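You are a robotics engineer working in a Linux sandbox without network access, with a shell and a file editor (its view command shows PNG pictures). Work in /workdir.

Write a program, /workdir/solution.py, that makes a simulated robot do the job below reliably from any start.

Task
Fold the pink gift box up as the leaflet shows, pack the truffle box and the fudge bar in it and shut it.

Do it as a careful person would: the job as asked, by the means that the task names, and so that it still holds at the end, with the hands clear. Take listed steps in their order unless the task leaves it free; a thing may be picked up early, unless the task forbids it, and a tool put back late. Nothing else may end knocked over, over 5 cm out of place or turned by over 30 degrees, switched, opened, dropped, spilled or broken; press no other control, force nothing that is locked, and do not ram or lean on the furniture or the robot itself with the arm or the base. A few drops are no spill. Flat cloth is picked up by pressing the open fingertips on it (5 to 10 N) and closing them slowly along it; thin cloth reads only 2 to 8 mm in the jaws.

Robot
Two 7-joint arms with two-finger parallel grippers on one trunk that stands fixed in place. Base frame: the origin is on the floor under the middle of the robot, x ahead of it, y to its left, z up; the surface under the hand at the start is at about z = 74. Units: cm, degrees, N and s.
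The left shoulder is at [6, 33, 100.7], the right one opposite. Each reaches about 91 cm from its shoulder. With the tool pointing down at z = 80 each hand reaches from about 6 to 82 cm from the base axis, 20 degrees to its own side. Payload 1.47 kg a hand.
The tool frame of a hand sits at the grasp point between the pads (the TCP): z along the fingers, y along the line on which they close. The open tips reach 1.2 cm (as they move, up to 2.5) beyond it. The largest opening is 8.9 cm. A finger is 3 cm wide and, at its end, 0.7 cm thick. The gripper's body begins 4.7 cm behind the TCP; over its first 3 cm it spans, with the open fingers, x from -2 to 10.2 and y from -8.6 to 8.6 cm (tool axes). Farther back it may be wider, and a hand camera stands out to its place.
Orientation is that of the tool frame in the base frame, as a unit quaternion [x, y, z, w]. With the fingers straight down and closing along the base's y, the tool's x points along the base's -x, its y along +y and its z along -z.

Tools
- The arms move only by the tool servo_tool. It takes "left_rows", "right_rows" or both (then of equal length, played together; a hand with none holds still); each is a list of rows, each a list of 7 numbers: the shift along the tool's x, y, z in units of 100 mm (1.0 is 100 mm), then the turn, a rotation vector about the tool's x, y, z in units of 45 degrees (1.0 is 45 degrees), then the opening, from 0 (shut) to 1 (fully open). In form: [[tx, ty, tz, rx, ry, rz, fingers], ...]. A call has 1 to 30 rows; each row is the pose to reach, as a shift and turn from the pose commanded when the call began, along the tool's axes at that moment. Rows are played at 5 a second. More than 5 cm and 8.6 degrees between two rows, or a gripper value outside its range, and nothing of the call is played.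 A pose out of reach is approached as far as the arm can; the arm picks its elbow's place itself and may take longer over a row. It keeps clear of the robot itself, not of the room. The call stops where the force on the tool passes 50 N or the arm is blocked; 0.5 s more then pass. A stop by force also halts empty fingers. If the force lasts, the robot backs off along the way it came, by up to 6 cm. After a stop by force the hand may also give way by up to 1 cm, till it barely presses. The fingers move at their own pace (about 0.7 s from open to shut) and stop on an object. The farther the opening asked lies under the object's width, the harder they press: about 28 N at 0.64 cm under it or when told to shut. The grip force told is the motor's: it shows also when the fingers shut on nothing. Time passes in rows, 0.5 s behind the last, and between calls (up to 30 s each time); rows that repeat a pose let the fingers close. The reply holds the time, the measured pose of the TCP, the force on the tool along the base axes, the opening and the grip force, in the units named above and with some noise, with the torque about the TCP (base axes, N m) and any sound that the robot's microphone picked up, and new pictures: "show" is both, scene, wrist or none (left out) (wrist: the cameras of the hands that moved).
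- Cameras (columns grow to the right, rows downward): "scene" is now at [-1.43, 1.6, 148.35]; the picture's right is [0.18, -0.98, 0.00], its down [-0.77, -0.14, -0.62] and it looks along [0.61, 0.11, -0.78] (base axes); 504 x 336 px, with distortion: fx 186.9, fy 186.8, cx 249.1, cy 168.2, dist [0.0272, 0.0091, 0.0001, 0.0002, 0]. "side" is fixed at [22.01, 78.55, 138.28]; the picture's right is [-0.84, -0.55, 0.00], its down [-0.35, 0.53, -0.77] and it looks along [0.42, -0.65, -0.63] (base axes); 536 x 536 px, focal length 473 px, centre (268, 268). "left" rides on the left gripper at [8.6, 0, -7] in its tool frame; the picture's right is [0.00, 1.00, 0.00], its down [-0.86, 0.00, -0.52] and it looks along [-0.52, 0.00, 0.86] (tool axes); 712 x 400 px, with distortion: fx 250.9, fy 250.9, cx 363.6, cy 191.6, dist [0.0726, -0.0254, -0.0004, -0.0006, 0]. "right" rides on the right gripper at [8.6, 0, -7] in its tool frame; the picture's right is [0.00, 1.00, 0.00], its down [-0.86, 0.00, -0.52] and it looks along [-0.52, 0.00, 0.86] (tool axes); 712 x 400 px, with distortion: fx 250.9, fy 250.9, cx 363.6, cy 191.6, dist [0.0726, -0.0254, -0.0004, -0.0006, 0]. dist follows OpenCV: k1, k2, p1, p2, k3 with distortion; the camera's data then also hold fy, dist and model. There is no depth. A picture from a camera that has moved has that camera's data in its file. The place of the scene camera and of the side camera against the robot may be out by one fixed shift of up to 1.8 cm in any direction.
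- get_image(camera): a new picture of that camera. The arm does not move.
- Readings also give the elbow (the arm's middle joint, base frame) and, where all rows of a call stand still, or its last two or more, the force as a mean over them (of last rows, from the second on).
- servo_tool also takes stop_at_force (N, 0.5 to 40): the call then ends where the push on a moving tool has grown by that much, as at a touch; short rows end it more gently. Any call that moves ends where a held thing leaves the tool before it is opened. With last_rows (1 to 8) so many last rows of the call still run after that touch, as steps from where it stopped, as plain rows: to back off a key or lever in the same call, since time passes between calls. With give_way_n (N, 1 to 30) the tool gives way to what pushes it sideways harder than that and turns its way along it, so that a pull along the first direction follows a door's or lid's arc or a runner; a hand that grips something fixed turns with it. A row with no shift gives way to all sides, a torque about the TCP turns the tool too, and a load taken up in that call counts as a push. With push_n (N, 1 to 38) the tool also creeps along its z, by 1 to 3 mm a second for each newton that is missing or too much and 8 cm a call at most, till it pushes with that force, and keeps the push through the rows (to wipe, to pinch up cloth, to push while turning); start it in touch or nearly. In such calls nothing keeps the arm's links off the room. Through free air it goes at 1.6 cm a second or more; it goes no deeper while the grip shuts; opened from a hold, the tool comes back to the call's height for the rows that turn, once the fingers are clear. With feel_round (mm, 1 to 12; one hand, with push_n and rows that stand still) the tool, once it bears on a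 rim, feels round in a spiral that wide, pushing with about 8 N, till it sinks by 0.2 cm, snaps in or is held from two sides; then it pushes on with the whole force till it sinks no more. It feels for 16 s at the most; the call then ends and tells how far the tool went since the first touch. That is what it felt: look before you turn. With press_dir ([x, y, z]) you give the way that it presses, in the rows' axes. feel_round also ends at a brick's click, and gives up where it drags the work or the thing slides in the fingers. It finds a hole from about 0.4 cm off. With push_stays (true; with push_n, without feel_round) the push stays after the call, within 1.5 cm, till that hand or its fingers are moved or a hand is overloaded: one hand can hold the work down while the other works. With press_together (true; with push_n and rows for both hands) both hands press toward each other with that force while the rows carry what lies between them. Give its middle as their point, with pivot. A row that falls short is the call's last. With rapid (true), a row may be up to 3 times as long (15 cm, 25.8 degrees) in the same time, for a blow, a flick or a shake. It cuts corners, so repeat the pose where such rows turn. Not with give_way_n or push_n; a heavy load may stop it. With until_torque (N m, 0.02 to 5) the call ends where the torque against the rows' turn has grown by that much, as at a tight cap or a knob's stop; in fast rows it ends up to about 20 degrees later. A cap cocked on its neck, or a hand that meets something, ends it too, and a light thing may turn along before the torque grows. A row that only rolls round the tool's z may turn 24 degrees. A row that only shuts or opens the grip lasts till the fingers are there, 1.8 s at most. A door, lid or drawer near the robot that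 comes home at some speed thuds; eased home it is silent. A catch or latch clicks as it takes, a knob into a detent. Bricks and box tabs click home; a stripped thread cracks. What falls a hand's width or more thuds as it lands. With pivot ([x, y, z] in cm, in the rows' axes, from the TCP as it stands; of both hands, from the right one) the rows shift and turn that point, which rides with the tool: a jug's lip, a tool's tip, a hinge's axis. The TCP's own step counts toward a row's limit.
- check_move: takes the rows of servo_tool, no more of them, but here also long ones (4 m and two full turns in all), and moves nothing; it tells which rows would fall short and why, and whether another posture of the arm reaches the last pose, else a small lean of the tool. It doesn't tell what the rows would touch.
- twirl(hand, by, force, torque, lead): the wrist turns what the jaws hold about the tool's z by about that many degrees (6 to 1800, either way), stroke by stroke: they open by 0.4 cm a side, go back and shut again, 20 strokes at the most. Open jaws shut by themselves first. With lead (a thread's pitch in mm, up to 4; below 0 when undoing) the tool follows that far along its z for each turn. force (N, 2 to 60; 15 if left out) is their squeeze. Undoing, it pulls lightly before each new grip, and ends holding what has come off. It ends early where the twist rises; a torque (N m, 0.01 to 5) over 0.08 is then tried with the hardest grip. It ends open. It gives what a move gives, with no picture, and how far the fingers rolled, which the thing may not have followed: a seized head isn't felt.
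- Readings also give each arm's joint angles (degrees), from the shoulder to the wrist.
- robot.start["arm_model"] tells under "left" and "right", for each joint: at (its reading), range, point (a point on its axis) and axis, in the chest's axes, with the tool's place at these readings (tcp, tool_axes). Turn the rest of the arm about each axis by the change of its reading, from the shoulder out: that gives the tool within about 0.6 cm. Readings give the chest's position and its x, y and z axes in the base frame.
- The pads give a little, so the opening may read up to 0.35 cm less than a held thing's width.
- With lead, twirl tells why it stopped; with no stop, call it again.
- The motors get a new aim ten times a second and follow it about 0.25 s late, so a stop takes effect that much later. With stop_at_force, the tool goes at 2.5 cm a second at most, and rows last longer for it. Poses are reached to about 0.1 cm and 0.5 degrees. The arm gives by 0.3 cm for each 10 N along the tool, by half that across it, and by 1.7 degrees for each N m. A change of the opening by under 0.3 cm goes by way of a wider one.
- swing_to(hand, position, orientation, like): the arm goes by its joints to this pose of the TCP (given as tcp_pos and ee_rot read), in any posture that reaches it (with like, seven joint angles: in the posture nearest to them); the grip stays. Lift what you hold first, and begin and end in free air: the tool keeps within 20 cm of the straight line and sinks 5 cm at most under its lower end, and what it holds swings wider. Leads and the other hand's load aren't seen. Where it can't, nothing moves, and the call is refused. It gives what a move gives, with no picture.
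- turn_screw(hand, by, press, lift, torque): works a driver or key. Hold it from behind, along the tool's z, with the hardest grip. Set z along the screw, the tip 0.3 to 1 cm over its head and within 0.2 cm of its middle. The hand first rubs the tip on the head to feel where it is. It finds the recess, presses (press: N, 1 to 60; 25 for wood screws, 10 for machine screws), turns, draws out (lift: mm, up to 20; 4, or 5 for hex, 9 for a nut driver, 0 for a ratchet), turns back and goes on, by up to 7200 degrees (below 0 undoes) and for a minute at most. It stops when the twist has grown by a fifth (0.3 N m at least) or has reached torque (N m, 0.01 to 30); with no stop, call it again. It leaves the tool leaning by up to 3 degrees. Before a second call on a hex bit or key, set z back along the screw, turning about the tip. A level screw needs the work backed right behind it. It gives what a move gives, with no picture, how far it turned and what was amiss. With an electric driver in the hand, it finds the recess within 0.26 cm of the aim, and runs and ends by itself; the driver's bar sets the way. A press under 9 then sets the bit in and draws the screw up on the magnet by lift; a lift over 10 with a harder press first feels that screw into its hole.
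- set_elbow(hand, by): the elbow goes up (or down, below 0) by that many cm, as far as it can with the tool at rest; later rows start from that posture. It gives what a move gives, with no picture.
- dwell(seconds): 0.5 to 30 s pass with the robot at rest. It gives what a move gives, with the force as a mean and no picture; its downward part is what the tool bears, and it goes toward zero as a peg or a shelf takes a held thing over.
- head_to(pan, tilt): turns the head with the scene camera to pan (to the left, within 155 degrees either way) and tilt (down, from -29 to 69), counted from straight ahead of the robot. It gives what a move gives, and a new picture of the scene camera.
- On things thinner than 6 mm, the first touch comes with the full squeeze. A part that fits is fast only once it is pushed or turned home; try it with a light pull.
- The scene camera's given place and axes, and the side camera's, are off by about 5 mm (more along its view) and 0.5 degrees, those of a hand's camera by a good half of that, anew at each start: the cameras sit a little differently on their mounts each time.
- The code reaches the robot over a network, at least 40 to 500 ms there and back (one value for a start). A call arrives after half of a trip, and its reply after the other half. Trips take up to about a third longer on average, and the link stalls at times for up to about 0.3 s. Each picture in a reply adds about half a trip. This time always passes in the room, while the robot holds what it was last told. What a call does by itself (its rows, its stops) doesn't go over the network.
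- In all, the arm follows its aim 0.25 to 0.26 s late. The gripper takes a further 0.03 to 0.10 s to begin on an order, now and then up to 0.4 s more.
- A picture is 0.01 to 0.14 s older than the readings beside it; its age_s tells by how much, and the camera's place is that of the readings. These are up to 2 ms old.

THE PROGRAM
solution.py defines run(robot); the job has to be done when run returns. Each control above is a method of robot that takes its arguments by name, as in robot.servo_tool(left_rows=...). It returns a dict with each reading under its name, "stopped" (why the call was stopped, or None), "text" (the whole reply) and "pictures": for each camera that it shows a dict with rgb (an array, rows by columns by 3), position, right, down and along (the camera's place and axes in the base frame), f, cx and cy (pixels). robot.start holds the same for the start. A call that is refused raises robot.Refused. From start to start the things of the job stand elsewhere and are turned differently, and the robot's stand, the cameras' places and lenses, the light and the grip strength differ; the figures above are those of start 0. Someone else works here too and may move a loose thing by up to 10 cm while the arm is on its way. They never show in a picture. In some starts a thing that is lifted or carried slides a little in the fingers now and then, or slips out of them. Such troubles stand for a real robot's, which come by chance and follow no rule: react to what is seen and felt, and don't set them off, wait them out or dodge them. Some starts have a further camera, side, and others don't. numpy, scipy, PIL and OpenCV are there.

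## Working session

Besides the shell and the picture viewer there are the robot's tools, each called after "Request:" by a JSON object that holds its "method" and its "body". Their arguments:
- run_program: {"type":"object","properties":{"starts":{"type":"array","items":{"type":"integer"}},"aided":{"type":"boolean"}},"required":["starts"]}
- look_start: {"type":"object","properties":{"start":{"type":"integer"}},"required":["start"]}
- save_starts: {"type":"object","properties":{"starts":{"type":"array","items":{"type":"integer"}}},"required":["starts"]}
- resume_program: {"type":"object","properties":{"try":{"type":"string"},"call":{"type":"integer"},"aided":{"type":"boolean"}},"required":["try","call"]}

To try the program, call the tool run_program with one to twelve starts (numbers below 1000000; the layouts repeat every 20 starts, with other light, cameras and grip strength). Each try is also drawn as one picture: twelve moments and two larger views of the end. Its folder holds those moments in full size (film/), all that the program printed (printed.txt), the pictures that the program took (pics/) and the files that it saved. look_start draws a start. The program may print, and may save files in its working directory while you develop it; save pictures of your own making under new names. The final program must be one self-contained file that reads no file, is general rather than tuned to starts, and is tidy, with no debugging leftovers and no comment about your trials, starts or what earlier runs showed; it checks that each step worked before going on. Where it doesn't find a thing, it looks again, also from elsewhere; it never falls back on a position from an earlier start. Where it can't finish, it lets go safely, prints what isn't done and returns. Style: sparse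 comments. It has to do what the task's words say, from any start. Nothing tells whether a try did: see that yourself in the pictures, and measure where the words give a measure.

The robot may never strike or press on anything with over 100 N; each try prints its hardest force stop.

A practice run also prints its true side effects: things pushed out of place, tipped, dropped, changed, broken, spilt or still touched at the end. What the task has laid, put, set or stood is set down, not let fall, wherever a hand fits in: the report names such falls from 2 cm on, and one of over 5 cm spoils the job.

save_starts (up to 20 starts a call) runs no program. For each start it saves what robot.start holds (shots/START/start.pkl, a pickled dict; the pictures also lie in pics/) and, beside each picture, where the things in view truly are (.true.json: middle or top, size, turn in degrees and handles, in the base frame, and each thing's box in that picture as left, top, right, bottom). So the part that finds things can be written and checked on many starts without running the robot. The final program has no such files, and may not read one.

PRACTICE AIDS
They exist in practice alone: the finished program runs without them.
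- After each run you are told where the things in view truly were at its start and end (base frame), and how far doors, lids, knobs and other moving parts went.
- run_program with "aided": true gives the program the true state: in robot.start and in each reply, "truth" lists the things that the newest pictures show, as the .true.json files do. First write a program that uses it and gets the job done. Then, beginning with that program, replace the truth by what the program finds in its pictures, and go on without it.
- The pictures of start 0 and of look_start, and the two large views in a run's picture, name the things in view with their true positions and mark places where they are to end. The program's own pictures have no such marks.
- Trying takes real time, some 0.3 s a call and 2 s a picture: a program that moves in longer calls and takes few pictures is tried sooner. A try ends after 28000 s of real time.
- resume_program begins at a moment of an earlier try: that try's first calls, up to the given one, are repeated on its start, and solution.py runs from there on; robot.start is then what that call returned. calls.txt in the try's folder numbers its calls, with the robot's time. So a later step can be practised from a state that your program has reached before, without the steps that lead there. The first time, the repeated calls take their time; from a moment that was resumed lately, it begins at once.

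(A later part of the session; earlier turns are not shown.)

```bash
cd /workdir/dev; cat work.py walls.py main.py
```

```text
JOINT_GIVE = np.array([3e-6, 2e-5, 8e-6, 8e-6, 5e-5, 3e-5, 5e-5])
OTHER = {"left": "right", "right": "left"}
MIDDLE = np.array([0.0, 5.5, 0.0])
TABLE_HEIGHT = 74.0


class Job:
    """The arms, the cameras and what is known of the box. Poses given to its methods are in the box's frame."""

    def __init__(self, robot):
        self.robot, self.arms = robot, Arms(robot)
        self.mounts = {name: np.zeros(6) for name in (*HANDS, "scene")}
        self.casts = {name: np.zeros(2) for name in self.mounts}
        self.box, self.table, self.settled, self.packed = None, None, set(), {}

    def view(self, name):
        return View(name, self.robot.get_image(camera=name)["pictures"][name], self.mounts[name], self.casts[name])

    def refit(self, views, box):
        return fit(views, box, {name: 4.0 for name in box.angles if name not in self.settled})

    def read(self, views, box, changed, shapes):
        judge = Judge(views, box)
        box = scanned = self.refit(views, box.folded(**changed))
        for guesses in (*shapes, *map(sweep, changed)):
            scanned = judge.scan(scanned, guesses)
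        if scanned.angles != box.angles:
            box = max(box, self.refit(views, scanned), key=judge.score)
        return box, judge.trusts(box)

    def see(self, changed={}, *shapes, cameras=HANDS, reach=(12, 24)):
        """Find the box anew, with the creases that were changed and the other shapes it may have; returns how far it had moved."""
        old, views = self.box, [self.view(name) for name in cameras]
        box, sure = self.read(views, old, changed, shapes)
        if not sure:
            views += [self.view(name) for name in self.mounts if name not in cameras]
            judge = Judge(views, old)
            found = self.read(views, search(views, old.folded(**changed), *reach, 1.5), changed, shapes)[0]
            box = max(box, found, key=judge.score)
            if not judge.trusts(box):
                box = max(box, self.read(views, find_box(views, box), changed, shapes)[0], key=judge.score)
                if support(views, box)[0] < 60:
                    raise Stop("the box is not to be seen")
        self.box = box
        return np.linalg.norm(box.o - old.o) + abs(wrapped(box.yaw - old.yaw)) / 4

    def move(self, hand, path, **options):
        self.move_both({hand: [path] if isinstance(path, Pose) else path}, **options)

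    def move_both(self, paths, **options):
        self.arms.must({hand: [self.box.pose(q) for q in path] for hand, path in paths.items()}, **options)

    def here(self, hand):
        aim = self.arms.aim[hand]
        return Pose(self.box.local(aim.p), self.box.R.T @ aim.R, aim.w)

    def hover(self, hand, pose, back=6.0, up=5.0):
        self.move(hand, [pose.back(back).moved(up * UP)] * 2, cm=4.8, deg=8.4)

    def approach(self, aim, back=6.0, up=5.0):
        """Hover short of the poses that aim gives for the box, until the box is seen to stay where it is."""
        for _ in range(3):
            for hand, pose in aim(self.box).items():
                self.hover(hand, pose, back, up)
            if self.see() < 1.5:
                return aim(self.box)
        raise Stop("the box does not stay in its place")

    def lookout(self, hand):
        """A pose on the hand's own side, clear of the box, from which its camera sees the box."""
        side = -SIGN[hand]
        x, y, z = self.box.o
        return Pose([np.clip(x - 4, 36, 52), y + 26 * side, z + 22], leaning([0, side], 55), MAX_OPEN)

    def park(self, hand, back=6.0, up=5.0):
        q, goal = self.arms.aim[hand].back(back), self.lookout(hand)
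        end = goal if angle_between(q.R, goal.R) < 68 else goal.but(R=q.R)
        self.arms.go({hand: [q, q.moved(up * UP), end, end]}, cm=4.8, deg=8.4)
        if np.linalg.norm(self.arms.aim[hand].p - goal.p) > 12:
            raise Stop(f"the {hand} hand could not be drawn back")
        if angle_between(self.arms.aim[hand].R, goal.R) > 1 or self.arms.awkward(hand, goal, 35):
            self.arms.swing(hand, goal)

    def park_both(self):
        for hand in HANDS:
            if np.linalg.norm(self.arms.aim[hand].p - self.lookout(hand).p) > 3:
                self.park(hand)

    def give(self, hand):
        jacobian = self.arms.chain[hand].forward(np.radians(self.arms.joints(hand)))[2][:3]
        return (jacobian * JOINT_GIVE) @ jacobian.T

    def press(self, hands, force):
        """Bear straight down, making up for the way the arms give."""
        arms, felt = self.arms, {h: np.zeros(3) for h in hands}
        for _ in range(4):
            arms.must({h: [arms.aim[h].moved(-0.85 * self.give(h) @ (force * UP - felt[h]))] * 5 for h in hands})
            felt = {h: arms.force(h) for h in hands}
            if all(abs(f[2] - force) < 0.15 * force + 0.5 and np.linalg.norm(f[:2]) < 0.1 * force + 0.7 for f in felt.values()):
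                break

    @contextmanager
    def holding_down(self, hand, pose, force=18.0):
        self.move(hand, [pose.moved([0, 0, 1.5]), pose.moved([0, 0, 0.4]), pose, pose])
        rest = self.arms.aim[hand]
        self.press([hand], force)
        yield
        self.arms.must({hand: [rest, rest, rest.moved(0.5 * UP), rest.moved(2 * UP)]})


def survey(job):
    """Find the blank, learn from it how the cameras sit, and map the table."""
    arms = job.arms
    views = [View(name, picture) for name, picture in job.robot.start["pictures"].items() if name in job.mounts]
    job.box = find_box(views, Box(0, 0, TABLE_HEIGHT, 0))
    for k, (dx, dy, height, turn, lean) in enumerate(((-6, 15, 18, 125, 0), (-4, 26, 21, 70, 50), (0, 15, 16, 20, 20))):
        poses = {}
        for hand in HANDS:
            side, shoulder = -SIGN[hand], arms.chain[hand].shoulder * [1, 1, 0]
            out = (job.box.at(MIDDLE) + [dx, side * dy, 0] - shoulder) * [1, 1, 0]
            p = shoulder + unit(out) * np.clip(np.linalg.norm(out), 38, 60) + (TABLE_HEIGHT + height) * UP
            poses[hand] = Pose(p, leaning(-rot(UP, -side * turn) @ out, lean), MAX_OPEN)
            if k == 0:
                arms.swing(hand, poses[hand])
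        if k > 0:
            arms.go({hand: [pose] * 4 for hand, pose in poses.items()}, cm=4.8, deg=8.4)
        views += [job.view(name) for name in (job.mounts if k == 1 else HANDS)]
    job.box = find_box(views, job.box)
    for name in job.mounts:
        own = [view for view in views if view.name == name]
        job.casts[name] = colour_cast(own, job.box)
        for view in own:
            view.set_cast(job.casts[name])
    job.box = fit(views, job.box, {}, job.mounts, (9, 6, 4, 3, 2, 2, 2, 2))
    if not Judge(views, job.box).trusts(job.box):
        raise Stop("the flat box was not found")
    job.table = Table(views, job.box, arms.chain)


SCOOP_OPEN = 4.5
BLANK = Box(0, 0, 0, 0)
RIM = flat(np.concatenate([np.linspace(a, b, 5) for *_, shape in PANELS.values() for a, b in zip(shape, np.roll(shape, 1, 0))]))
DRAG_PAIRS = [((-14, 0), (14, 0)), ((-13.5, 9.6), (13.5, -9.6)), ((-13.5, -9.6), (13.5, 9.6)), ((0, 28.5), (0, -9.5)),
              ((-12.3, 20.5), (13.5, -9.6)), ((12.3, 20.5), (-13.5, -9.6))]


def standing(u, v, R):
    """Closed fingers with their lowest edge on the flat card at (u, v)."""
    return finger_at([u, v, CARD], R, x=-PAD_HALF)


def ramp(crease, deg, length, pitch, depth, over=0.0, roll=0.0, yaw=0.0, finger=0, gap=SCOOP_OPEN):
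    """The fingers' narrow side against a flap's free edge, reaching past it by depth."""
    R = leaning(crease.out, 0)
    y = R[:, 1]
    R = rot(np.cross(UP, crease.out), pitch) @ rot(np.cross(crease.out, y), yaw) @ rot(np.cross(y, UP), roll) @ R
    side = finger * (gap / 2 + PAD_THICK)
    edge = crease.at(deg, length - over) - crease.along(deg + 90) * CARD / 2
    return finger_at(edge + side * y, R, gap, x=PAD_HALF, y=side, up=depth)


def scoop(crease, length, top, lift=1.1, over=0.5, gap=SCOOP_OPEN):
    """One finger lifts the edge by friction, the other gets below it and takes it up like a ramp."""
    def deg(height):
        return np.degrees(np.arcsin(height / length))

    clear = 0.12
    roll = np.degrees(np.arcsin((lift - clear) / (gap + 2 * PAD_THICK)))
    path = [ramp(crease, 0, length, -1.5, -clear, o, -1.5, 4, 1, gap) for o in (-1.0, -0.3, 0, over / 2, over)]
    path += [ramp(crease, deg(s * (lift - clear)), length, -1.5, -clear, over, s * (roll + 1.5) - 1.5, 4, 1, gap) for s in (0.35, 0.7, 1)]
    path += [ramp(crease, deg(lift - clear), length, 0, -clear, over, roll, 0, 1, gap)]
    path += [ramp(crease, deg(lift), length, 0, lift - clear, over, roll, -4, -1, gap)]
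    for s in (0.2, 0.4, 0.6, 0.8, 1):
        path.append(ramp(crease, deg(lift + 2.2 * s), length, 35 * s, lift - clear, over * (1 - 0.4 * s), roll * (1 - s), -4, -1, gap))
    for a in steps(deg(lift + 2.2), 55, min(6.0, 100 / length))[1:]:
        s = (a - deg(lift + 2.2)) / (55 - deg(lift + 2.2))
        path.append(ramp(crease, a, length, 35, lift - clear + 0.6 * s, 0.6 * over * (1 - s), 0, -4 * (1 - s), -1, gap))
    R = leaning(crease.out, 35)
    for a in steps(55, top, min(8.0, 140 / length))[1:]:
        path.append(finger_at(crease.at(a, length - lift - 0.5) - crease.along(a + 90) * CARD / 2, R, gap, x=PAD_HALF))
    return path


def wall_scoop(name):
    crease = BLANK.crease(name)
    length, *how = (WALL, 75) if name == "front" else (TUCK_END - HALF_V, 72, 1.5, 0.4)
    path = scoop(crease, length, *how)
    return path, [ramp(crease, a, length, 35, depth) for a, depth in ((55, 1.5), (42, 1.5), (32, 1.0), (32, -1.5))]


def front_path():
    """The front wall pushed far over, since it springs half way back."""
    crease = BLANK.crease("front")
    path = [ramp(crease, a, WALL, 35, depth) for a, depth in ((30, -1), (30, 1), (40, 1.3), (50, 1.3))]
    for a in steps(60, 171):
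        point = crease.at(a, np.interp(a, [60, 100, 180], [5.0, 5.6, 4.4])) - crease.along(a + 90) * CARD / 2
        path.append(finger_at(point, leaning([0, -1], np.interp(a, [60, 110], [35, 3])), SCOOP_OPEN, x=PAD_HALF))
    return path, path[:5:-2] + [path[6].moved([0, -4, 3])]


def back_path(now):
    crease, angles = BLANK.crease("back", (-4, HALF_V)), steps(now - 6, 140, 5)
    path = [pushing(crease, a, np.interp(a, [70, 125], [16.5, 10]), leaning([0, 1], np.interp(a, [45, 110], [65, 30])), SCOOP_OPEN)
            for a in angles]
    back = [q for q, a in zip(path, angles) if a > 62][::-2]
    return [path[0].moved(11 * crease.along(angles[0]))] + path, back + [back[-1].moved([0, 6, 0])]


BASE_HOLD = standing(0, 0.5, leaning([0, -1], 25))
FLAP_HOLD = standing(-21, 1, leaning([-0.3, -1], 35))


def back_stage():
    poses = [("right", BASE_HOLD), ("right", FLAP_HOLD), ("left", wall_scoop("back")[0][0]), ("left", back_path(24)[0][0])]
    return Stage((51, 14, 0), (0, -10, -20), BLANK.folded(front=80), poses, [(-21, 1)])


def front_stage(job):
    later = job.table.best_place(back_stage(), job.box)[0]
    poses = [("right", wall_scoop("front")[0][0]), ("right", front_path()[0][-1]), ("left", standing(-4.5, 4, leaning([0, 1], 45)))]
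    return Stage((*later.o[:2], later.yaw), (0, -10, -20, -30), BLANK, poses, [(-12, -13), (-12, 13)])


def plan_drag(job, goal):
    """The pair of panels and the way that bring the flat blank nearest to its goal in one stroke."""
    box, table, best = job.box, job.table, (np.inf, None, None)
    need = wrapped(goal.yaw - box.yaw)
    need += np.clip(0.6 * need, -15, 15)
    shoulders = [job.arms.chain[h].shoulder[:2] for h in HANDS]
    for pair in DRAG_PAIRS + [p[::-1] for p in DRAG_PAIRS]:
        d = box.R @ flat(np.subtract(*pair), 0)
        line = np.degrees(np.arctan2(d[1], d[0]))
        if not 35 <= line <= 145:
            continue
        for share, dx, dy, bulge in product((1, 0.6), (0, -4, 3), (0, 6, 12), (0, 6, 12)):
            turn = share * np.clip(need, 33 - line, 147 - line)
            end, way = goal.at(MIDDLE) + [dx, dy, 0], []
            for k in np.linspace(0, 1, 13):
                centre = box.at(MIDDLE) * (1 - k) + end * k + np.array([dx / 2, bulge, 0]) * np.sin(np.pi * k)
                way.append(Box(*(centre - rot(UP, box.yaw + k * turn) @ MIDDLE), box.yaw + k * turn))
            room = table.room(np.array([b.at(RIM) for b in way]))
            tips = np.array([b.at(flat(pair)) for b in way])
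            far = np.linalg.norm(tips[..., :2] - shoulders, axis=-1)
            cost = (abs(need - turn) / 4 + np.hypot(dx, dy) / (1 + abs(need) / 60) + 0.1 * bulge + 0.05 * max(far.max(), 70)
                    + 10 * max(0, min(2.5, room[0]) - room.min()) + 30 * max(0, table.edge + 3 - tips[..., 0].min())
                    + 5 * max(0, far.max() - 76) + 5 * max(0, 27 - far.min()))
            best = min(best, (cost, pair, way), key=lambda c: c[0])
    return best[1:]


def drag(job, pair, way):
    arms = job.arms
    facing = {h: [0.6 * unit(arms.chain[h].shoulder[:2] * [1, 2.2] - way[6].at(flat(p))[:2])[0], -0.8 * SIGN[h]] for h, p in zip(HANDS, pair)}

    def poses(box, z=0.0):
        return {h: finger_at(box.at(flat(p, CARD + z)), leaning(facing[h], 28), x=-PAD_HALF) for h, p in zip(HANDS, pair)}

    above = poses(way[0], 12)
    if not arms.go(above, cm=4.8, deg=8.4) or any(arms.awkward(h, above[h], 60) for h in HANDS):
        for h in sorted(HANDS, key=lambda h: SIGN[h] * (above[h].p - arms.aim[h].p)[1]):
            arms.swing(h, above[h])
    arms.must({h: [poses(way[0], z)[h] for z in (1.5, 0.5, 0, 0)] for h in HANDS})
    job.press(HANDS, 7.0)
    sunk = {h: arms.aim[h].p - q.p for h, q in poses(way[0]).items()}
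    arms.go({h: [poses(b)[h].moved(sunk[h]) for b in way + way[-1:] * 2] for h in HANDS}, cm=1.5)
    job.box = way[8]
    arms.must({h: [arms.aim[h].moved(z * UP - sunk[h]) for z in (0, 0.5, 14, 14)] for h in HANDS})
    job.see(cameras=["left", "scene"], reach=(12, 45))


def place_blank(job):
    stage = front_stage(job)
    for _ in range(9):
        goal, worse = job.table.best_place(stage, job.box)
        pair, way = plan_drag(job, goal) if worse > 1.5 else (None, None)
        if pair is None:
            break
        drag(job, pair, way)
    if worse > 8:
        raise Stop("the blank could not be slid to where the hands can work on it")


def lift_flap(job, hand, name, holding):
    path, back = wall_scoop(name)
    job.approach(lambda box: {OTHER[hand]: holding, hand: path[0]})
    with job.holding_down(OTHER[hand], holding):
        job.see()
        job.move(hand, [path[0].moved(UP)])
        job.move(hand, path + path[-1:] * 3)
        job.move(hand, back, cm=2)


def raise_front(job):
    path, back = front_path()
    if job.box["front"] < 22:
        place_blank(job)
        job.park_both()
        lift_flap(job, "right", "front", standing(0, 0.5, leaning(job.box.R[1], 40)))
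    else:
        job.approach(lambda box: {"left": standing(-4.5, 4, leaning(box.R[1], 45)), "right": path[0]})
    with job.holding_down("left", standing(-4.5, 4, leaning(job.box.R[1], 45))):
        job.see({"front": 33})
        if job.box["front"] < 22:
            raise Stop("the front wall stayed flat")
        job.move("right", path + path[-1:] * 3)
        job.move("right", back)
    job.park_both()
    job.see({"front": 82, "left front ear": -32, "right front ear": -32})


def raise_back(job):
    bring(job, back_stage())
    if job.box["back"] < 15:
        lift_flap(job, "left", "back", BASE_HOLD)
        job.move("right", job.here("right").moved([0, -2, 10]))
        job.hover("right", FLAP_HOLD)
    else:
        job.approach(lambda box: {"right": FLAP_HOLD, "left": back_path(box["back"])[0][0]})
    with job.holding_down("right", FLAP_HOLD, 16):
        job.see({"back": 24})
        if job.box["back"] < 15:
            raise Stop("the back wall stayed flat")
        path, back = back_path(job.box["back"])
        job.move("left", path + path[-1:] * 3)
        job.move("left", back)
    job.park_both()
    job.box = job.box.folded(lid=0)
    job.see({"back": 66})


class Step:
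    """A part of the job, how to tell that it is done, and the shapes that it may leave the box in."""

    def __init__(self, words, act, done, *shapes):
        self.words, self.act, self.done, self.shapes = words, act, done, shapes


def both_sides(box, *parts):
    return min(box[f"{side} {part}"] for side in HANDS for part in parts)


STEPS = [Step("finding the flat box", survey, lambda job: job.table is not None),
         Step("folding the front wall up", raise_front, lambda job: job.box["front"] > 70, sweep("front")),
         Step("folding the back wall up", raise_back, lambda job: job.box["back"] > 55, sweep("back")),
         Step("folding the ears in", fold_ears, lambda job: both_sides(job.box, "front ear", "back ear") > 60),
         Step("folding the side walls up", raise_sides, lambda job: both_sides(job.box, "outer") > 30, *map(flap_shapes, HANDS)),
         *[Step(f"rolling the {side} wall in", partial(roll_side, side=side), lambda job, side=side: side + " inner" in job.settled,
                sweep("back"), flap_shapes(side)) for side in ("right", "left")],
         *[Step(f"packing the {name}", partial(pack, name=name), lambda job, name=name: name in job.packed) for name in SWEETS],
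         Step("shutting the lid", close_up, lambda job: job.box["lid"] > 86, LID_SHAPES, sweep("left wing"), sweep("right wing"))]


def draw_back(job):
    """Let go, and take the hands away from the box."""
    for hand in HANDS:
        job.arms.resync(hand)
    job.arms.go({hand: [q.but(w=max(q.w, job.arms.width(hand) + 2))] * 3 for hand, q in job.arms.aim.items()})
    for hand in HANDS if job.table else ():
        with suppress(Stop):
            job.park(hand, 5, 5)


def attempt(job, step):
    for tries in range(TRIES):
        try:
            if tries and job.table:
                job.see({}, *step.shapes, cameras=list(job.mounts))
            if not step.done(job):
                step.act(job)
            if step.done(job):
                return True
            print(f"{step.words}: it did not work")
        except (Stop, job.robot.Refused) as trouble:
            print(f"{step.words}: {trouble}")
            draw_back(job)
    return False


TRIES = 4


def run(robot):
    job = Job(robot)
    for k, step in enumerate(STEPS):
        if not attempt(job, step):
            return print("Not done:", ", ".join(rest.words for rest in STEPS[k:]))
    print("The box is folded, packed and shut.")
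```

```bash
cd /workdir/dev; cat pack.py lid.py; cat aid.py x2.py mk lg
```

```text
SWEETS = {"truffle box": (15, 48, 0.2), "fudge bar": (66, 105, 0.27)}
SWEET = np.array([10.5, 4.4, 1.8])
SWEET_LEAN, SLAB = 28, 1.2


def wrapper(job, view, name):
    """How much each pixel has the hue of this sweet's wrapper, which glare and shade leave as it is."""
    low, high, least = SWEETS[name]
    hue = np.degrees(np.arctan2(-view.blue, view.red))
    image = np.float32(between(hue, low, high, 6) * between(np.hypot(view.red, view.blue), least, 9, 0.1))
    q = job.arms.pose(view.name)
    for s in (-1, 1):
        finger = np.array(list(product((-1.6, 1.6), (s * q.w / 2, s * (q.w / 2 + 1.4)), (reach(q.w), -5))))
        cv2.fillConvexPoly(image, cv2.convexHull(np.int32(view.project(q.p + finger @ q.R.T))), 0)
    return image


def square(reach_cm, step):
    line = np.arange(-round(reach_cm / step), round(reach_cm / step) + 1) * step
    return flat(np.stack(np.meshgrid(line, line, indexing="ij"), -1), 0)


def stamp(yaw, step):
    out = (np.abs(square(7.5, step) @ rot(UP, yaw))[..., :2] - SWEET[:2] / 2).max(-1)
    inside, ring = between(out, -9, 0, step), between(out, 0, 1.2, step)
    return np.float32(inside / inside.sum() - ring / ring.sum())


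def find_sweet(job, hand, name, near, reach_cm):
    """The middle of its underside and its turn, sought at the height of near; None where it is not seen."""
    view, yaw = job.view(hand), 0.0
    evidence = wrapper(job, view, name)
    for reach_cm, step, turns in ((reach_cm, 0.5, np.arange(0, 180, 7.5)), (1.5, 0.1, np.arange(-9, 9.1, 1.5))):
        cells = near + square(reach_cm + 7.5, step) + SWEET[2] * UP
        image = np.float32(sample(evidence, view.project(cells)) * job.table.holds(cells))
        scores = np.array([cv2.matchTemplate(image, stamp(yaw + turn, step), cv2.TM_CCORR) for turn in turns])
        best = np.unravel_index(scores.argmax(), scores.shape)
        if step < 0.5:
            best = [np.average(index, weights=np.exp((scores - scores.max()) / 0.01)) for index in np.indices(scores.shape)]
        near, yaw = near + flat(np.array(best[1:]) * step - reach_cm, 0), yaw + np.interp(best[0], range(len(turns)), turns)
    return (near, yaw) if scores.max() > 0.3 else None


def look_for(job, name):
    z = job.table.z
    looks = [("right", Pose([52, -34, z + 27], leaning([0, -1], 38), MAX_OPEN)),
             ("right", job.box.pose(Pose([12, -7, 22], leaning([0.6, -1], 28), MAX_OPEN))),
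             ("right", Pose([44, -20, z + 28], leaning([-1, -0.5], 30), MAX_OPEN)), ("left", job.lookout("left"))]
    for hand, pose in looks:
        job.arms.travel(hand, pose)
        found = find_sweet(job, hand, name, pose.p * [1, 1, 0] + (z + SLAB / 2) * UP, 45)
        if found:
            return found
    raise Stop(f"the {name} is not to be seen")


def on_sweet(foot, toward, w=SWEET[1]):
    """Fingers astride a sweet whose underside has its middle at foot, leaning along it."""
    toward = unit([*toward[:2], 0])
    return finger_at(foot + 0.7 * toward + 0.25 * UP, leaning(toward, SWEET_LEAN), SWEET[1], x=-PAD_HALF).but(w=w)


def choose_grip(job, foot, yaw):
    """The hand for this sweet, and the way it leans."""
    best, goal = (np.inf,), job.box.pose(on_sweet(np.zeros(3), [0, -1]))
    near_lid = np.linalg.norm(foot - job.box.at([0, HALF_V, 0])) < 25
    for hand, turn in product(HANDS, (0, 180)):
        toward = rot(UP, yaw + turn)[:, 0]
        pose = on_sweet(foot, toward)
        found = [job.arms.chain[hand].posture(q) for q in (pose, pose.moved(10 * UP), goal)]
        cost = sum(10 * miss + cost + max(0, 0.9 - q[3]) for q, miss, cost in found) + 1.5 * (hand == "left")
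        best = min(best, (cost + 9 * near_lid * (toward @ job.box.R[:, 1]), hand, toward), key=lambda c: c[0])
    return best[1:]


def turn_round(shoulder, a, b):
    """From one pose to another of the same lean, turning the way the wrist allows."""
    def heading(q):
        outward = np.degrees(np.arctan2(*(q.p - shoulder)[1::-1]))
        return outward + wrapped(np.degrees(np.arctan2(q.R[1, 0], q.R[0, 0])) - outward)

    return [a.but(p=a.p + s * (b.p - a.p), R=rot(UP, s * (heading(b) - heading(a))) @ a.R) for s in np.linspace(0, 1, 7)]


def touch_down(job, hand, pose):
    """Down to the pose or to what is in the way; returns the pose just short of that."""
    job.arms.go({hand: pose}, cm=0.25, stop_at_force=3, carrying=True)
    return pose.but(p=[*pose.p[:2], job.arms.pose(hand).p[2] + 0.1])


def pick_up(job, name, foot, yaw):
    """Returns the hand, its pose and the middle of the sweet's underside."""
    arms, (hand, toward) = job.arms, choose_grip(job, foot, yaw)
    if hand == "left":
        arms.travel("right", Pose([42, -40, job.table.z + 27], leaning([0, -1], 38), MAX_OPEN))
    above = on_sweet(foot + 12 * UP, toward, 6.6)
    if arms.awkward(hand, above) or angle_between(arms.aim[hand].R, above.R) > 100:
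        arms.swing(hand, above.but(p=arms.aim[hand].p if job.box.local(foot)[0] < 25 else above.p))
    if hand == "left":
        arms.must({hand: [job.box.pose(Pose([u, -6, 22], job.box.R.T @ above.R, 6.6)) for u in (-20, 24)]})
    for height in (12, 6, 6, 6):
        arms.must({hand: [on_sweet(foot + height * UP, toward, 6.6)] * 2})
        found = find_sweet(job, hand, name, foot, 13)
        if not found:
            raise Stop(f"the {name} is gone")
        shift, foot, axis = np.linalg.norm(found[0] - foot), found[0], rot(UP, found[1])[:, 0]
        toward = axis * np.sign(axis @ toward)
        if shift < 1.0 and height < 12:
            break
    foot[2] = job.table.z
    arms.must({hand: [on_sweet(foot + height * UP, toward, 6.6) for height in (3.5, 3.2)]})
    q = touch_down(job, hand, on_sweet(foot - 0.2 * UP, toward, 6.6)).moved(0.25 * UP)
    foot[2] += q.p[2] - on_sweet(foot, toward).p[2]
    if foot[2] > job.table.z + SLAB + 0.9:
        raise Stop(f"a finger came down on something by the {name}")
    arms.must({hand: [q] + [q.but(w=0)] * 4})
    if abs(arms.width(hand) - SWEET[1]) > 0.5:
        raise Stop(f"the {name} was not caught")
    return hand, q.but(w=0), foot


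def let_go(job, hand, pose):
    q = touch_down(job, hand, pose.moved(-0.5 * UP)).but(w=5.3)
    job.arms.must({hand: [q, q, q.moved(8 * UP)] + [q.but(w=7).moved(12 * UP)] * 2}, cm=2.5)


def put_in(job, name, hand, taken, foot, u):
    arms, box = job.arms, job.box
    spot = np.array([u, 0.3, CARD])
    goal = box.pose(on_sweet(spot, [0, -1], 0))
    outside = box.local(foot)[0] > 25
    lifted = taken.moved((job.table.z - foot[2] + (4 if outside else 8.8)) * UP)
    way = [goal.moved(box.R @ d) for d in ((22 - u, -4, 3.7), (18 - u, -4, 8.5), (0, -2, 8.5))[0 if outside else 2:]]
    way = turn_round(arms.chain[hand].shoulder, lifted, way[0]) + way
    try:
        arms.must({hand: way + way[-1:]}, cm=3, carrying=True)
        if abs(arms.width(hand) - SWEET[1]) > 0.5:
            raise Stop(f"the {name} slipped out")
        held = box.at(spot + [0, -2, 8.5])
        found = find_sweet(job, hand, name, held, 3)
        slid = (found[0] - held) @ box.R[:, 1] if found else 0.0
        goal = goal.moved(np.clip(-slid, -1.2, 2.5) * box.R[:, 1])
        if not arms.go({hand: [goal.moved(8 * UP), goal.moved(1.2 * UP)]}, cm=1.0, stop_at_force=6, carrying=True):
            raise Stop(f"the {name} did not go in")
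    except Stop:
        if arms.width(hand) > 2:
            arms.go({hand: way[::-1] + [taken.moved(UP)]}, cm=3)
            let_go(job, hand, taken)
        raise
    let_go(job, hand, goal)


def lies_inside(box, foot, yaw):
    corners = box.local(foot + np.array(list(product((-0.5, 0.5), (-0.5, 0.5), (0,)))) * SWEET @ rot(UP, yaw).T)
    return np.abs(corners[:, 0]).max() < 9.2 and -6.0 < corners[:, 1].min() and corners[:, 1].max() < 6.9


def pack(job, name):
    job.see()
    found, hand = look_for(job, name), "right"
    if not lies_inside(job.box, *found):
        other = next(iter(job.packed.values()), 3.1)
        hand, taken, foot = pick_up(job, name, *found)
        put_in(job, name, hand, taken, foot, np.clip(other - 6.2 * np.sign(other), -5.5, 5.5))
        job.see(cameras=[hand])
        found = find_sweet(job, hand, name, job.box.at([0, 0, CARD]), 12)
    if found and lies_inside(job.box, *found):
        job.packed[name] = job.box.local(found[0])[0]
    job.park_both()


TUCKING = [(51, 46, 3.6, 28), (53, 60, 3.6, 28), (55, 72, 3.6, 28), (56, 82, 3.6, 28), (57, 92, 3.6, 28), (58, 102, 3.6, 28),
           (60, 110, 3.6, 28), (64, 112, 3.6, 28), (69, 109, 3.4, 26), (74, 104, 2.4, 17), (79, 99, 1.4, 8)]
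LID_SHAPES = [{"lid": lid, "tuck": tuck} for lid, tuck in product(steps(0, 82.5, 7.5), (0, 25, 50, 70))] + [{"lid": 90, "tuck": 89}]


def on_wing(box, side, lid, wing, w=0.0):
    """Fingers astride a wing's upper edge."""
    box = box.folded(lid=lid, back=np.interp(lid, [0, 15], [box["back"], 89]))
    crease = box.crease(side + " wing", (SIGN[side] * LID_U, LID_V + 8.7))
    out, up, tilt = crease.along(wing), box.crease("lid").along(lid), np.radians(17)
    return finger_at(crease.o + 3.1 * out, frame(-up * np.cos(tilt) - out * np.sin(tilt), x=-out)).but(w=w)


def on_tuck(box, lid, tuck, w=0.0):
    """Fingers astride the tuck flap's right end."""
    crease = box.folded(lid=lid).crease("tuck", (6.0, TUCK_V))
    return finger_at(crease.at(tuck, 3.8), frame([-1, 0, 0], x=-crease.along(tuck))).but(w=w)


def beside(side, w):
    return Pose([22 * SIGN[side], -1, 17], rot([0, SIGN[side], 0], 10) @ leaning([0, -1], 5), w)


def off_wing(q, side):
    """Out from below the lid to beside the box."""
    q = q.but(w=2.4)
    clear = q.back(3.2)
    return [q, q, clear, Pose(clear.p + [7.5 * SIGN[side], 0, 1], rot([1, 0, 0], -10) @ q.R, 2.4), beside(side, 2.4)]


def backstop(box):
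    """Open fingers behind the top of the back wall."""
    R = rot([0, 1, 0], -35) @ leaning([0, -1], -14)
    return finger_at(box.crease("back").at(box["back"], 4.5) + [0, CARD / 2, 0], R, 3.6, x=-PAD_HALF)


def steering(box, lid, tuck, r, lean, w=5.0):
    """The front fingertip on the tuck flap, the rear one over the lid."""
    crease = box.folded(lid=lid).crease("tuck")
    R, normal = rot([1, 0, 0], lean) @ frame(-UP, x=[-1, 0, 0]), crease.along(tuck + 90)
    sunk = max(0.0, -PAD_THICK * R[:, 1] @ normal)
    return finger_at(crease.at(tuck, r) - normal * (CARD / 2 + sunk), R, w, y=-w / 2)


def lid_stage():
    shape = BLANK.folded(front=90, back=89, **latched("left"), **latched("right"))
    poses = [(side, on_wing(shape, side, *angles)) for side in HANDS for angles in ((0, 0), (0, 98), (32, 89))]
    poses += [("right", on_wing(shape, "right", 56, 89)), ("right", on_tuck(shape, 36, 0)), ("left", backstop(shape))]
    return Stage((50, 14, -75), (-70, -75, -80), shape, poses, [(u, -HALF_V - 1) for u in (-HALF_U, HALF_U)])


def fold_wings(job):
    """Both wings folded in, and the lid lowered until the side walls hold them."""
    bring(job, lid_stage())
    first = job.approach(lambda box: {h: on_wing(box, h, box["lid"], box[h + " wing"], 3.0) for h in HANDS}, 5, 0)
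    job.move_both({h: [q.back(5), q, q] + [q.but(w=0)] * 3 for h, q in first.items()}, cm=2)
    if not all(0.1 < job.arms.width(h) < 0.8 for h in HANDS):
        raise Stop("a wing was not caught")
    box, way = job.box, {}
    for h in HANDS:
        wing = box[h + " wing"]
        way[h] = [(box["lid"] * s, wing) for s in (0.75, 0.5, 0.25)] + [(0, a) for a in np.linspace(wing, 98, 14)]
        way[h] += [(5, 98), (10, 98), (15, 98), (20, 98), (25, 96), (29, 92), (32, 89), (32, 89)]
    job.move_both({h: [on_wing(box, h, *angles) for angles in way[h]] for h in HANDS})
    job.move("left", off_wing(job.here("left"), "left"))
    path = [on_wing(box, "right", a, 89) for a in np.r_[steps(32, 56, 5), 56, 56, steps(56, 37, 5)]]
    job.move("right", path + off_wing(path[-1], "right"))
    job.park_both()
    job.box = job.box.folded(back=90)
    job.see({"lid": 36, "left wing": 86, "right wing": 86})


@contextmanager
def backed(job):
    """The left hand keeps the box from sliding away; the right one waits beside it."""
    for _ in range(3):
        stop = backstop(job.box)
        job.move_both({"left": [stop.moved([-19, 3, 8]), stop.moved([-3, 3, 4]), stop.moved([0, 2, 0])], "right": [job.here("right")]})
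        if job.see() < 1.5:
            break
        job.move("left", job.here("left").moved([-12, 3, 8]))
    stop = backstop(job.box)
    job.move_both({"left": [stop.moved([0, 1, 0]), stop, stop], "right": [beside("right", 4.0)]})
    yield job.box
    job.move("left", [stop.moved(d) for d in ([0, 1.5, 0], [0, 3, 8], [-19, 3, 10])])
    job.park_both()


def bend_tuck(job):
    """The tuck flap bent well over, and the lid lowered by it."""
    with backed(job) as box:
        lid, q = box["lid"], on_tuck(box, box["lid"], box["tuck"], 4.0)
        job.move("right", [q.back(9), q.back(4), q, q] + [q.but(w=0)] * 3)
        if not 0.1 < job.arms.width("right") < 0.8:
            raise Stop("the tuck flap was not caught")
        way = [(a, box["tuck"]) for a in steps(lid, min(lid, 38), 5)] + [(min(lid, 38), a) for a in np.r_[steps(box["tuck"], 95), 95, 95]]
        way += list(np.linspace(way[-1], (68, 52), 8)) + [(a, 50) for a in np.r_[68, steps(68, 52, 4)]]
        q = on_tuck(box, *way[-1], 2.0)
        job.move("right", [on_tuck(box, *angles) for angles in way] + [q, q, q.back(8), beside("right", 7)])
    job.see({"lid": 50, "tuck": 48}, LID_SHAPES)


def shut_lid(job):
    """Steer the tuck flap in behind the front wall, then press the lid home."""
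    with backed(job) as box:
        path = [steering(box, *row) for row in TUCKING]
        job.move("right", [path[0].moved(d) for d in ([18, 0, 6], [0, 0, 4], [0, 0, 1.5])] + path[:1] * 2, cm=3.5)
        job.move("right", path + path[-1:] * 2, cm=0.7)
        q = path[-1].but(w=7)
        job.move("right", [q.moved(-q.R[:, 1] * np.sign(q.R[1, 1]))] * 3 + [q.moved([0, -1, 1]), q.moved([0, -2, 6])]
                 + [q.but(w=0).moved([0, dv, 6]) for dv in (-2, -1)])
        for start, end in ((66, 86), (86, 89), (89, 91), (91, 93), (93, 95)):
            path = [pushing(box.crease("lid"), a, 10.0, rot([1, 0, 0], 12) @ frame(-UP, x=[-1, 0, 0])) for a in steps(start, end, 3)]
            job.move("right", path + path[-1:] * 3)
            if job.arms.force("right")[2] > 12:
                break
        job.move("right", [path[-1].moved(z * UP) for z in (0.3, 0.6, 1, 2, 4, 8)] + [path[-1].moved([18, -2, 10])])
    job.box = job.box.folded(tuck=89)
    job.see({"lid": 90}, LID_SHAPES)


def wings_caught(box):
    return box["lid"] > 25 and min(box["left wing"], box["right wing"]) > 76


def close_up(job):
    if not wings_caught(job.box):
        fold_wings(job)
        if not wings_caught(job.box):
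            raise Stop("the wings sprang out")
    if not (38 < job.box["tuck"] and 44 < job.box["lid"] < 58):
        bend_tuck(job)
        if job.box["tuck"] < 38:
            raise Stop("the tuck flap did not stay bent")
    shut_lid(job)


import pickle, os, time, glob, traceback
PLUMBING = ("call", "play", "go", "must", "move", "move_both", "view", "<listcomp>", "<module>", "run", "attempt", "_run_code", "_run_module_as_main", "g")
TRUE = {"front": "front wall", "back": "back wall", "lid": "lid", "tuck": "tuck flap"}
for _s in HANDS:
    TRUE.update({_s + " outer": _s + " outer wall", _s + " top": _s + " wall top", _s + " inner": _s + " inner wall",
                 _s + " front ear": _s + " front ear", _s + " back ear": _s + " back ear", _s + " wing": _s + " lid wing"})
SHORT = {k: "".join(w[0] for w in k.split()).capitalize() if " " in k else k for k in TRUE}
np.set_printoptions(precision=2, suppress=True, linewidth=200)


def log(*a):
    with open("log.txt", "a") as f:
        f.write(" ".join(map(str, a)) + "\n")


def things(r):
    t = r.get("truth") or []
    if isinstance(t, dict):
        t = t["things"]
    return {x["name"]: x for x in t}


def true_box(T, old):
    n = "pink gift box"
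    angles = {k: T[n + " " + v]["now"] for k, v in TRUE.items() if n + " " + v in T}
    model = Box(0, 0, 0, 0, {**old.angles, **angles})
    P, Q = [], []
    if n in T:
        P.append((0, 0)), Q.append(T[n]["centre"][:2])
    for k in ("front", "back", "lid", "tuck", "left outer", "right outer", "left top", "right top", "left inner", "right inner"):
        chain, seen = k, True
        while chain != "base":
            seen, chain = seen and n + " " + TRUE[chain] in T, PANELS[chain][0]
        if seen:
            P.append(model.crease(k).o[:2]), Q.append(T[n + " " + TRUE[k]]["pivot"][:2])
    if len(P) < 3:
        return Box(*old.o, old.yaw, angles) if n not in T else Box(*T[n]["centre"][:2], 74.0, T[n]["yaw"], angles)
    P, Q = np.array(P, float), np.array(Q, float)
    a, b = P - P.mean(0), Q - Q.mean(0)
    yaw = np.degrees(np.arctan2((a[:, 0] * b[:, 1] - a[:, 1] * b[:, 0]).sum(), (a * b).sum()))
    o = Q.mean(0) - rot(UP, yaw)[:2, :2] @ P.mean(0)
    return Box(o[0], o[1], 74.0, yaw, angles)


class Spy:
    """Counts calls and keeps the truth of the pictures."""

    def __init__(self, robot, calls=0):
        self._robot, self.calls, self.T, self.t = robot, calls, things(robot.start), robot.start["t"]
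        self.start, self.Refused, self.real, self.widths = robot.start, robot.Refused, {}, {h: [] for h in HANDS}
        if "arm_model" not in self.start:
            self.start = {**self.start, "arm_model": pickle.load(open("/workdir/shots/7/start.pkl", "rb"))["arm_model"]}

    def __getattr__(self, name):
        def call(**k):
            self.calls += 1
            t0 = time.time()
            try:
                r = getattr(self._robot, name)(**k)
            except self.Refused as e:
                log("   refused", name, str(e)[:200])
                raise
            self.t = r.get("t", self.t)
            self.real[name[:3]] = self.real.get(name[:3], 0) + time.time() - t0
            with open("trace.txt", "a") as f:
                f.write("%d %.1f %s %s %s\n" % (self.calls, self.t, name[:5], sys._getframe(1).f_code.co_name + "<" + "<".join(x.name for x in traceback.extract_stack()[::-1] if x.name not in PLUMBING)[:40],
                        [(h[0], len(k.get(h + "_rows", ())), round(r.get(h + "_gripper_width", 0), 2), r.get(h + "_mean force", r.get(h + "_wrist_force"))) for h in HANDS]))
            for h in HANDS:
                self.widths[h].append(r.get(h + "_gripper_width"))
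            if r.get("pictures"):
                self.T.update(things(r))
            else:
                self.T = {}
            if name == "swing_to":
                log("   swing", k["hand"], np.round(k["like"]).astype(int).tolist(), r["stopped"] or "")
            if name == "servo_tool":
                skip = ("stops so far", "left joints allow", "right joints allow", "t:", "left_", "right_", "chest", "head pan", "time")
                notes = [l for l in r["text"].split("\n") if l.strip() and not l.startswith(skip) and "by as much as was asked" not in l]
                if notes:
                    log("   ! [%d]" % self.calls, " / ".join(notes).replace("; the commanded pose is now the measured one", "").replace("approached as far as the arm can", "")[:170])
            return r
        return call


def compare(job, old, tag):
    T, box = job.robot.T, job.box
    s = " ".join("%s=%.0f" % (SHORT[k], v) for k, v in box.angles.items() if old is None or abs(v - old[k]) >= 2.5)
    if old is not None:
        d, t = old.local(box.o)[:2], wrapped(box.yaw - old.yaw)
        if np.abs(d).max() > 0.3 or abs(t) > 1:
            s += " moved %s %.1f" % (np.round(d, 1).tolist(), t)
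    true = true_box(T, box)
    d, t = true.local(box.o), wrapped(box.yaw - true.yaw)
    e = " ".join("%s%+.0f" % (SHORT[k], box[k] - v) for k, v in true.angles.items() if abs(box[k] - v) > 3.5)
    if "pink gift box" in T and T["pink gift box"]["tilt"] > 1:
        e += " TILT %s" % T["pink gift box"]["tilt"]
    log("  %s [%d t=%.0f]" % (tag, job.robot.calls, job.robot.t), s, "| err %.2f %.2f %.1f" % (d[0], d[1], t), e)
    return true


_see, _read, _view = Job.see, Job.read, Job.view
RECORD = []


def see(job, *a, **k):
    old, job.shots, job.notes = job.box, [], []
    try:
        return _see(job, *a, **k)
    finally:
        true = compare(job, old, sys._getframe(1).f_code.co_name + " " + " ".join(job.notes))
        RECORD.append(dict(call=job.robot.calls, old=(old.o, old.yaw, old.angles), args=(a, k), shots=job.shots, true=(true.o, true.yaw, true.angles),
                           got=(job.box.o, job.box.yaw, job.box.angles), mounts=job.mounts, casts=job.casts, settled=set(job.settled), T=dict(job.robot.T)))
        pickle.dump(RECORD, open("sees.pkl", "wb"))


def read(job, views, *a):
    box, sure = _read(job, views, *a)
    _, pink, wood = Judge(views, box).covered(box)
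    seen, expected = support(views, box)
    job.notes.append("%d/%d w%.0f%s" % (seen, expected, 1000 * wood / max(pink, 1), "" if sure else "?"))
    return box, sure


def view(job, name):
    v = _view(job, name)
    job.shots.append((name, job.robot.calls, v.told[0]))
    return v


import sys
Job.see, Job.read, Job.view, Job.shots = see, read, view, []


FIELDS = ("mounts", "casts", "settled", "packed")
STATES = []


def keep(job, k):
    s = {f: pickle.loads(pickle.dumps(getattr(job, f))) for f in FIELDS}
    s.update(step=k, call=job.robot.calls, t=job.arms.last["t"], tcp=job.arms.last["right_tcp_pos"], clicks=job.arms.clicks,
             box=(*job.box.o, job.box.yaw, dict(job.box.angles)), aim={h: (q.p, q.R, q.w) for h, q in job.arms.aim.items()},
             table={a: b for a, b in vars(job.table).items() if a != "chains"} if not STATES else STATES[0]["table"],
             model={a: job.robot.start[a] for a in ("arm_model", "chest position", "chest axes")})
    STATES.append(s)
    pickle.dump(STATES, open("states.pkl", "wb"))


def restore(robot):
    near = []
    for f in sorted(glob.glob("/workdir/runs/*/states.pkl"))[::-1]:
        near += [(abs(s["t"] - robot.start["t"]) + np.linalg.norm(np.subtract(s["tcp"], robot.start["right_tcp_pos"])), s) for s in pickle.load(open(f, "rb"))]
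        if near and min(n[0] for n in near) < 0.05:
            break
    err, s = min(near, key=lambda n: n[0])
    spy = Spy(robot, s["call"])
    spy.start = {**spy.start, **s["model"]}
    job = Job(spy)
    for f in FIELDS:
        setattr(job, f, s[f])
    job.box, job.arms.clicks, job.arms.aim = Box(*s["box"]), s["clicks"], {h: Pose(*q) for h, q in s["aim"].items()}
    job.table = Table.__new__(Table)
    vars(job.table).update(s["table"], chains=job.arms.chain)
    log("resumed at", s["call"], "step", s["step"], "mismatch %.2f" % err)
    return job, s["step"]


def print(*a):
    log("  >>", *a)


_find = find_sweet


def find_sweet(job, hand, name, near, reach_cm):
    found, T = _find(job, hand, name, near, reach_cm), job.robot.T
    if found and name in T:
        e = (found[0] + 0.9 * UP - T[name]["centre"]) @ rot(UP, T[name]["yaw"])
        log("  %s [%d] at" % (name, job.robot.calls), np.round(job.box.local(found[0]), 1), "err", np.round(e, 1), "%.0f tilt %s" % (wrapped(2 * (found[1] - T[name]["yaw"])) / 2, T[name].get("tilt")))
    else:
        log("  %s [%d]" % (name, job.robot.calls), found, T.get(name, {}).get("centre"))
    return found


def marked(f):
    def g(job, *a, **k):
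        if job.table:
            keep(job, job.step)
        log(" -", f.__name__, "@%d" % job.robot.calls, "(%.0f,%.0f,%.0f)" % (*job.box.o[:2], job.box.yaw))
        return f(job, *a, **k)
    return g


bend_tuck, shut_lid = marked(bend_tuck), marked(shut_lid)


_pinch = pinch_side


def pinch_side(job, side, pose):
    n = job.robot.calls
    _pinch(job, side, pose)
    log("  pinch", job.robot.widths[side][n - job.robot.calls:])


def run(robot):
    job, first = restore(robot) if robot.start["t"] > 0 else (Job(Spy(robot)), 0)
    t0 = time.time()
    for k, step in list(enumerate(STEPS))[first:UNTIL]:
        job.step = k
        if job.table:
            keep(job, k)
            log("#%d" % k, step.words, "@%d t=%.0f real=%.0f" % (job.robot.calls, job.robot.t, time.time() - t0), {a: round(b) for a, b in job.robot.real.items()}, "(%.0f,%.0f,%.0f)" % (*job.box.o[:2], job.box.yaw))
        if not attempt(job, step):
            return log("FAILED", step.words, job.robot.calls)
    keep(job, k + 1)
    log("DONE @%d t=%.0f real=%.0f cpu=%.0f" % (job.robot.calls, job.robot.t, time.time() - t0, time.process_time()))


TRIES = 2
#!/bin/bash
cd /workdir/dev; printf "\n\nUNTIL = ${1:-99}\n" > /tmp/until.py
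./build.sh base.py kin.py motion.py geom.py eyes.py table.py work.py walls.py sides.py pack.py lid.py main.py aid.py x2.py /tmp/until.py $2
#!/bin/bash
cd /workdir/runs; n=${1:-1}; for d in $(ls -d */ | tail -$n); do echo "== $d"; sed -E 's/ e\[[^]]*\] a[0-9.]+//g' ${d}log.txt | cut -c1-${2:-220}; done
```

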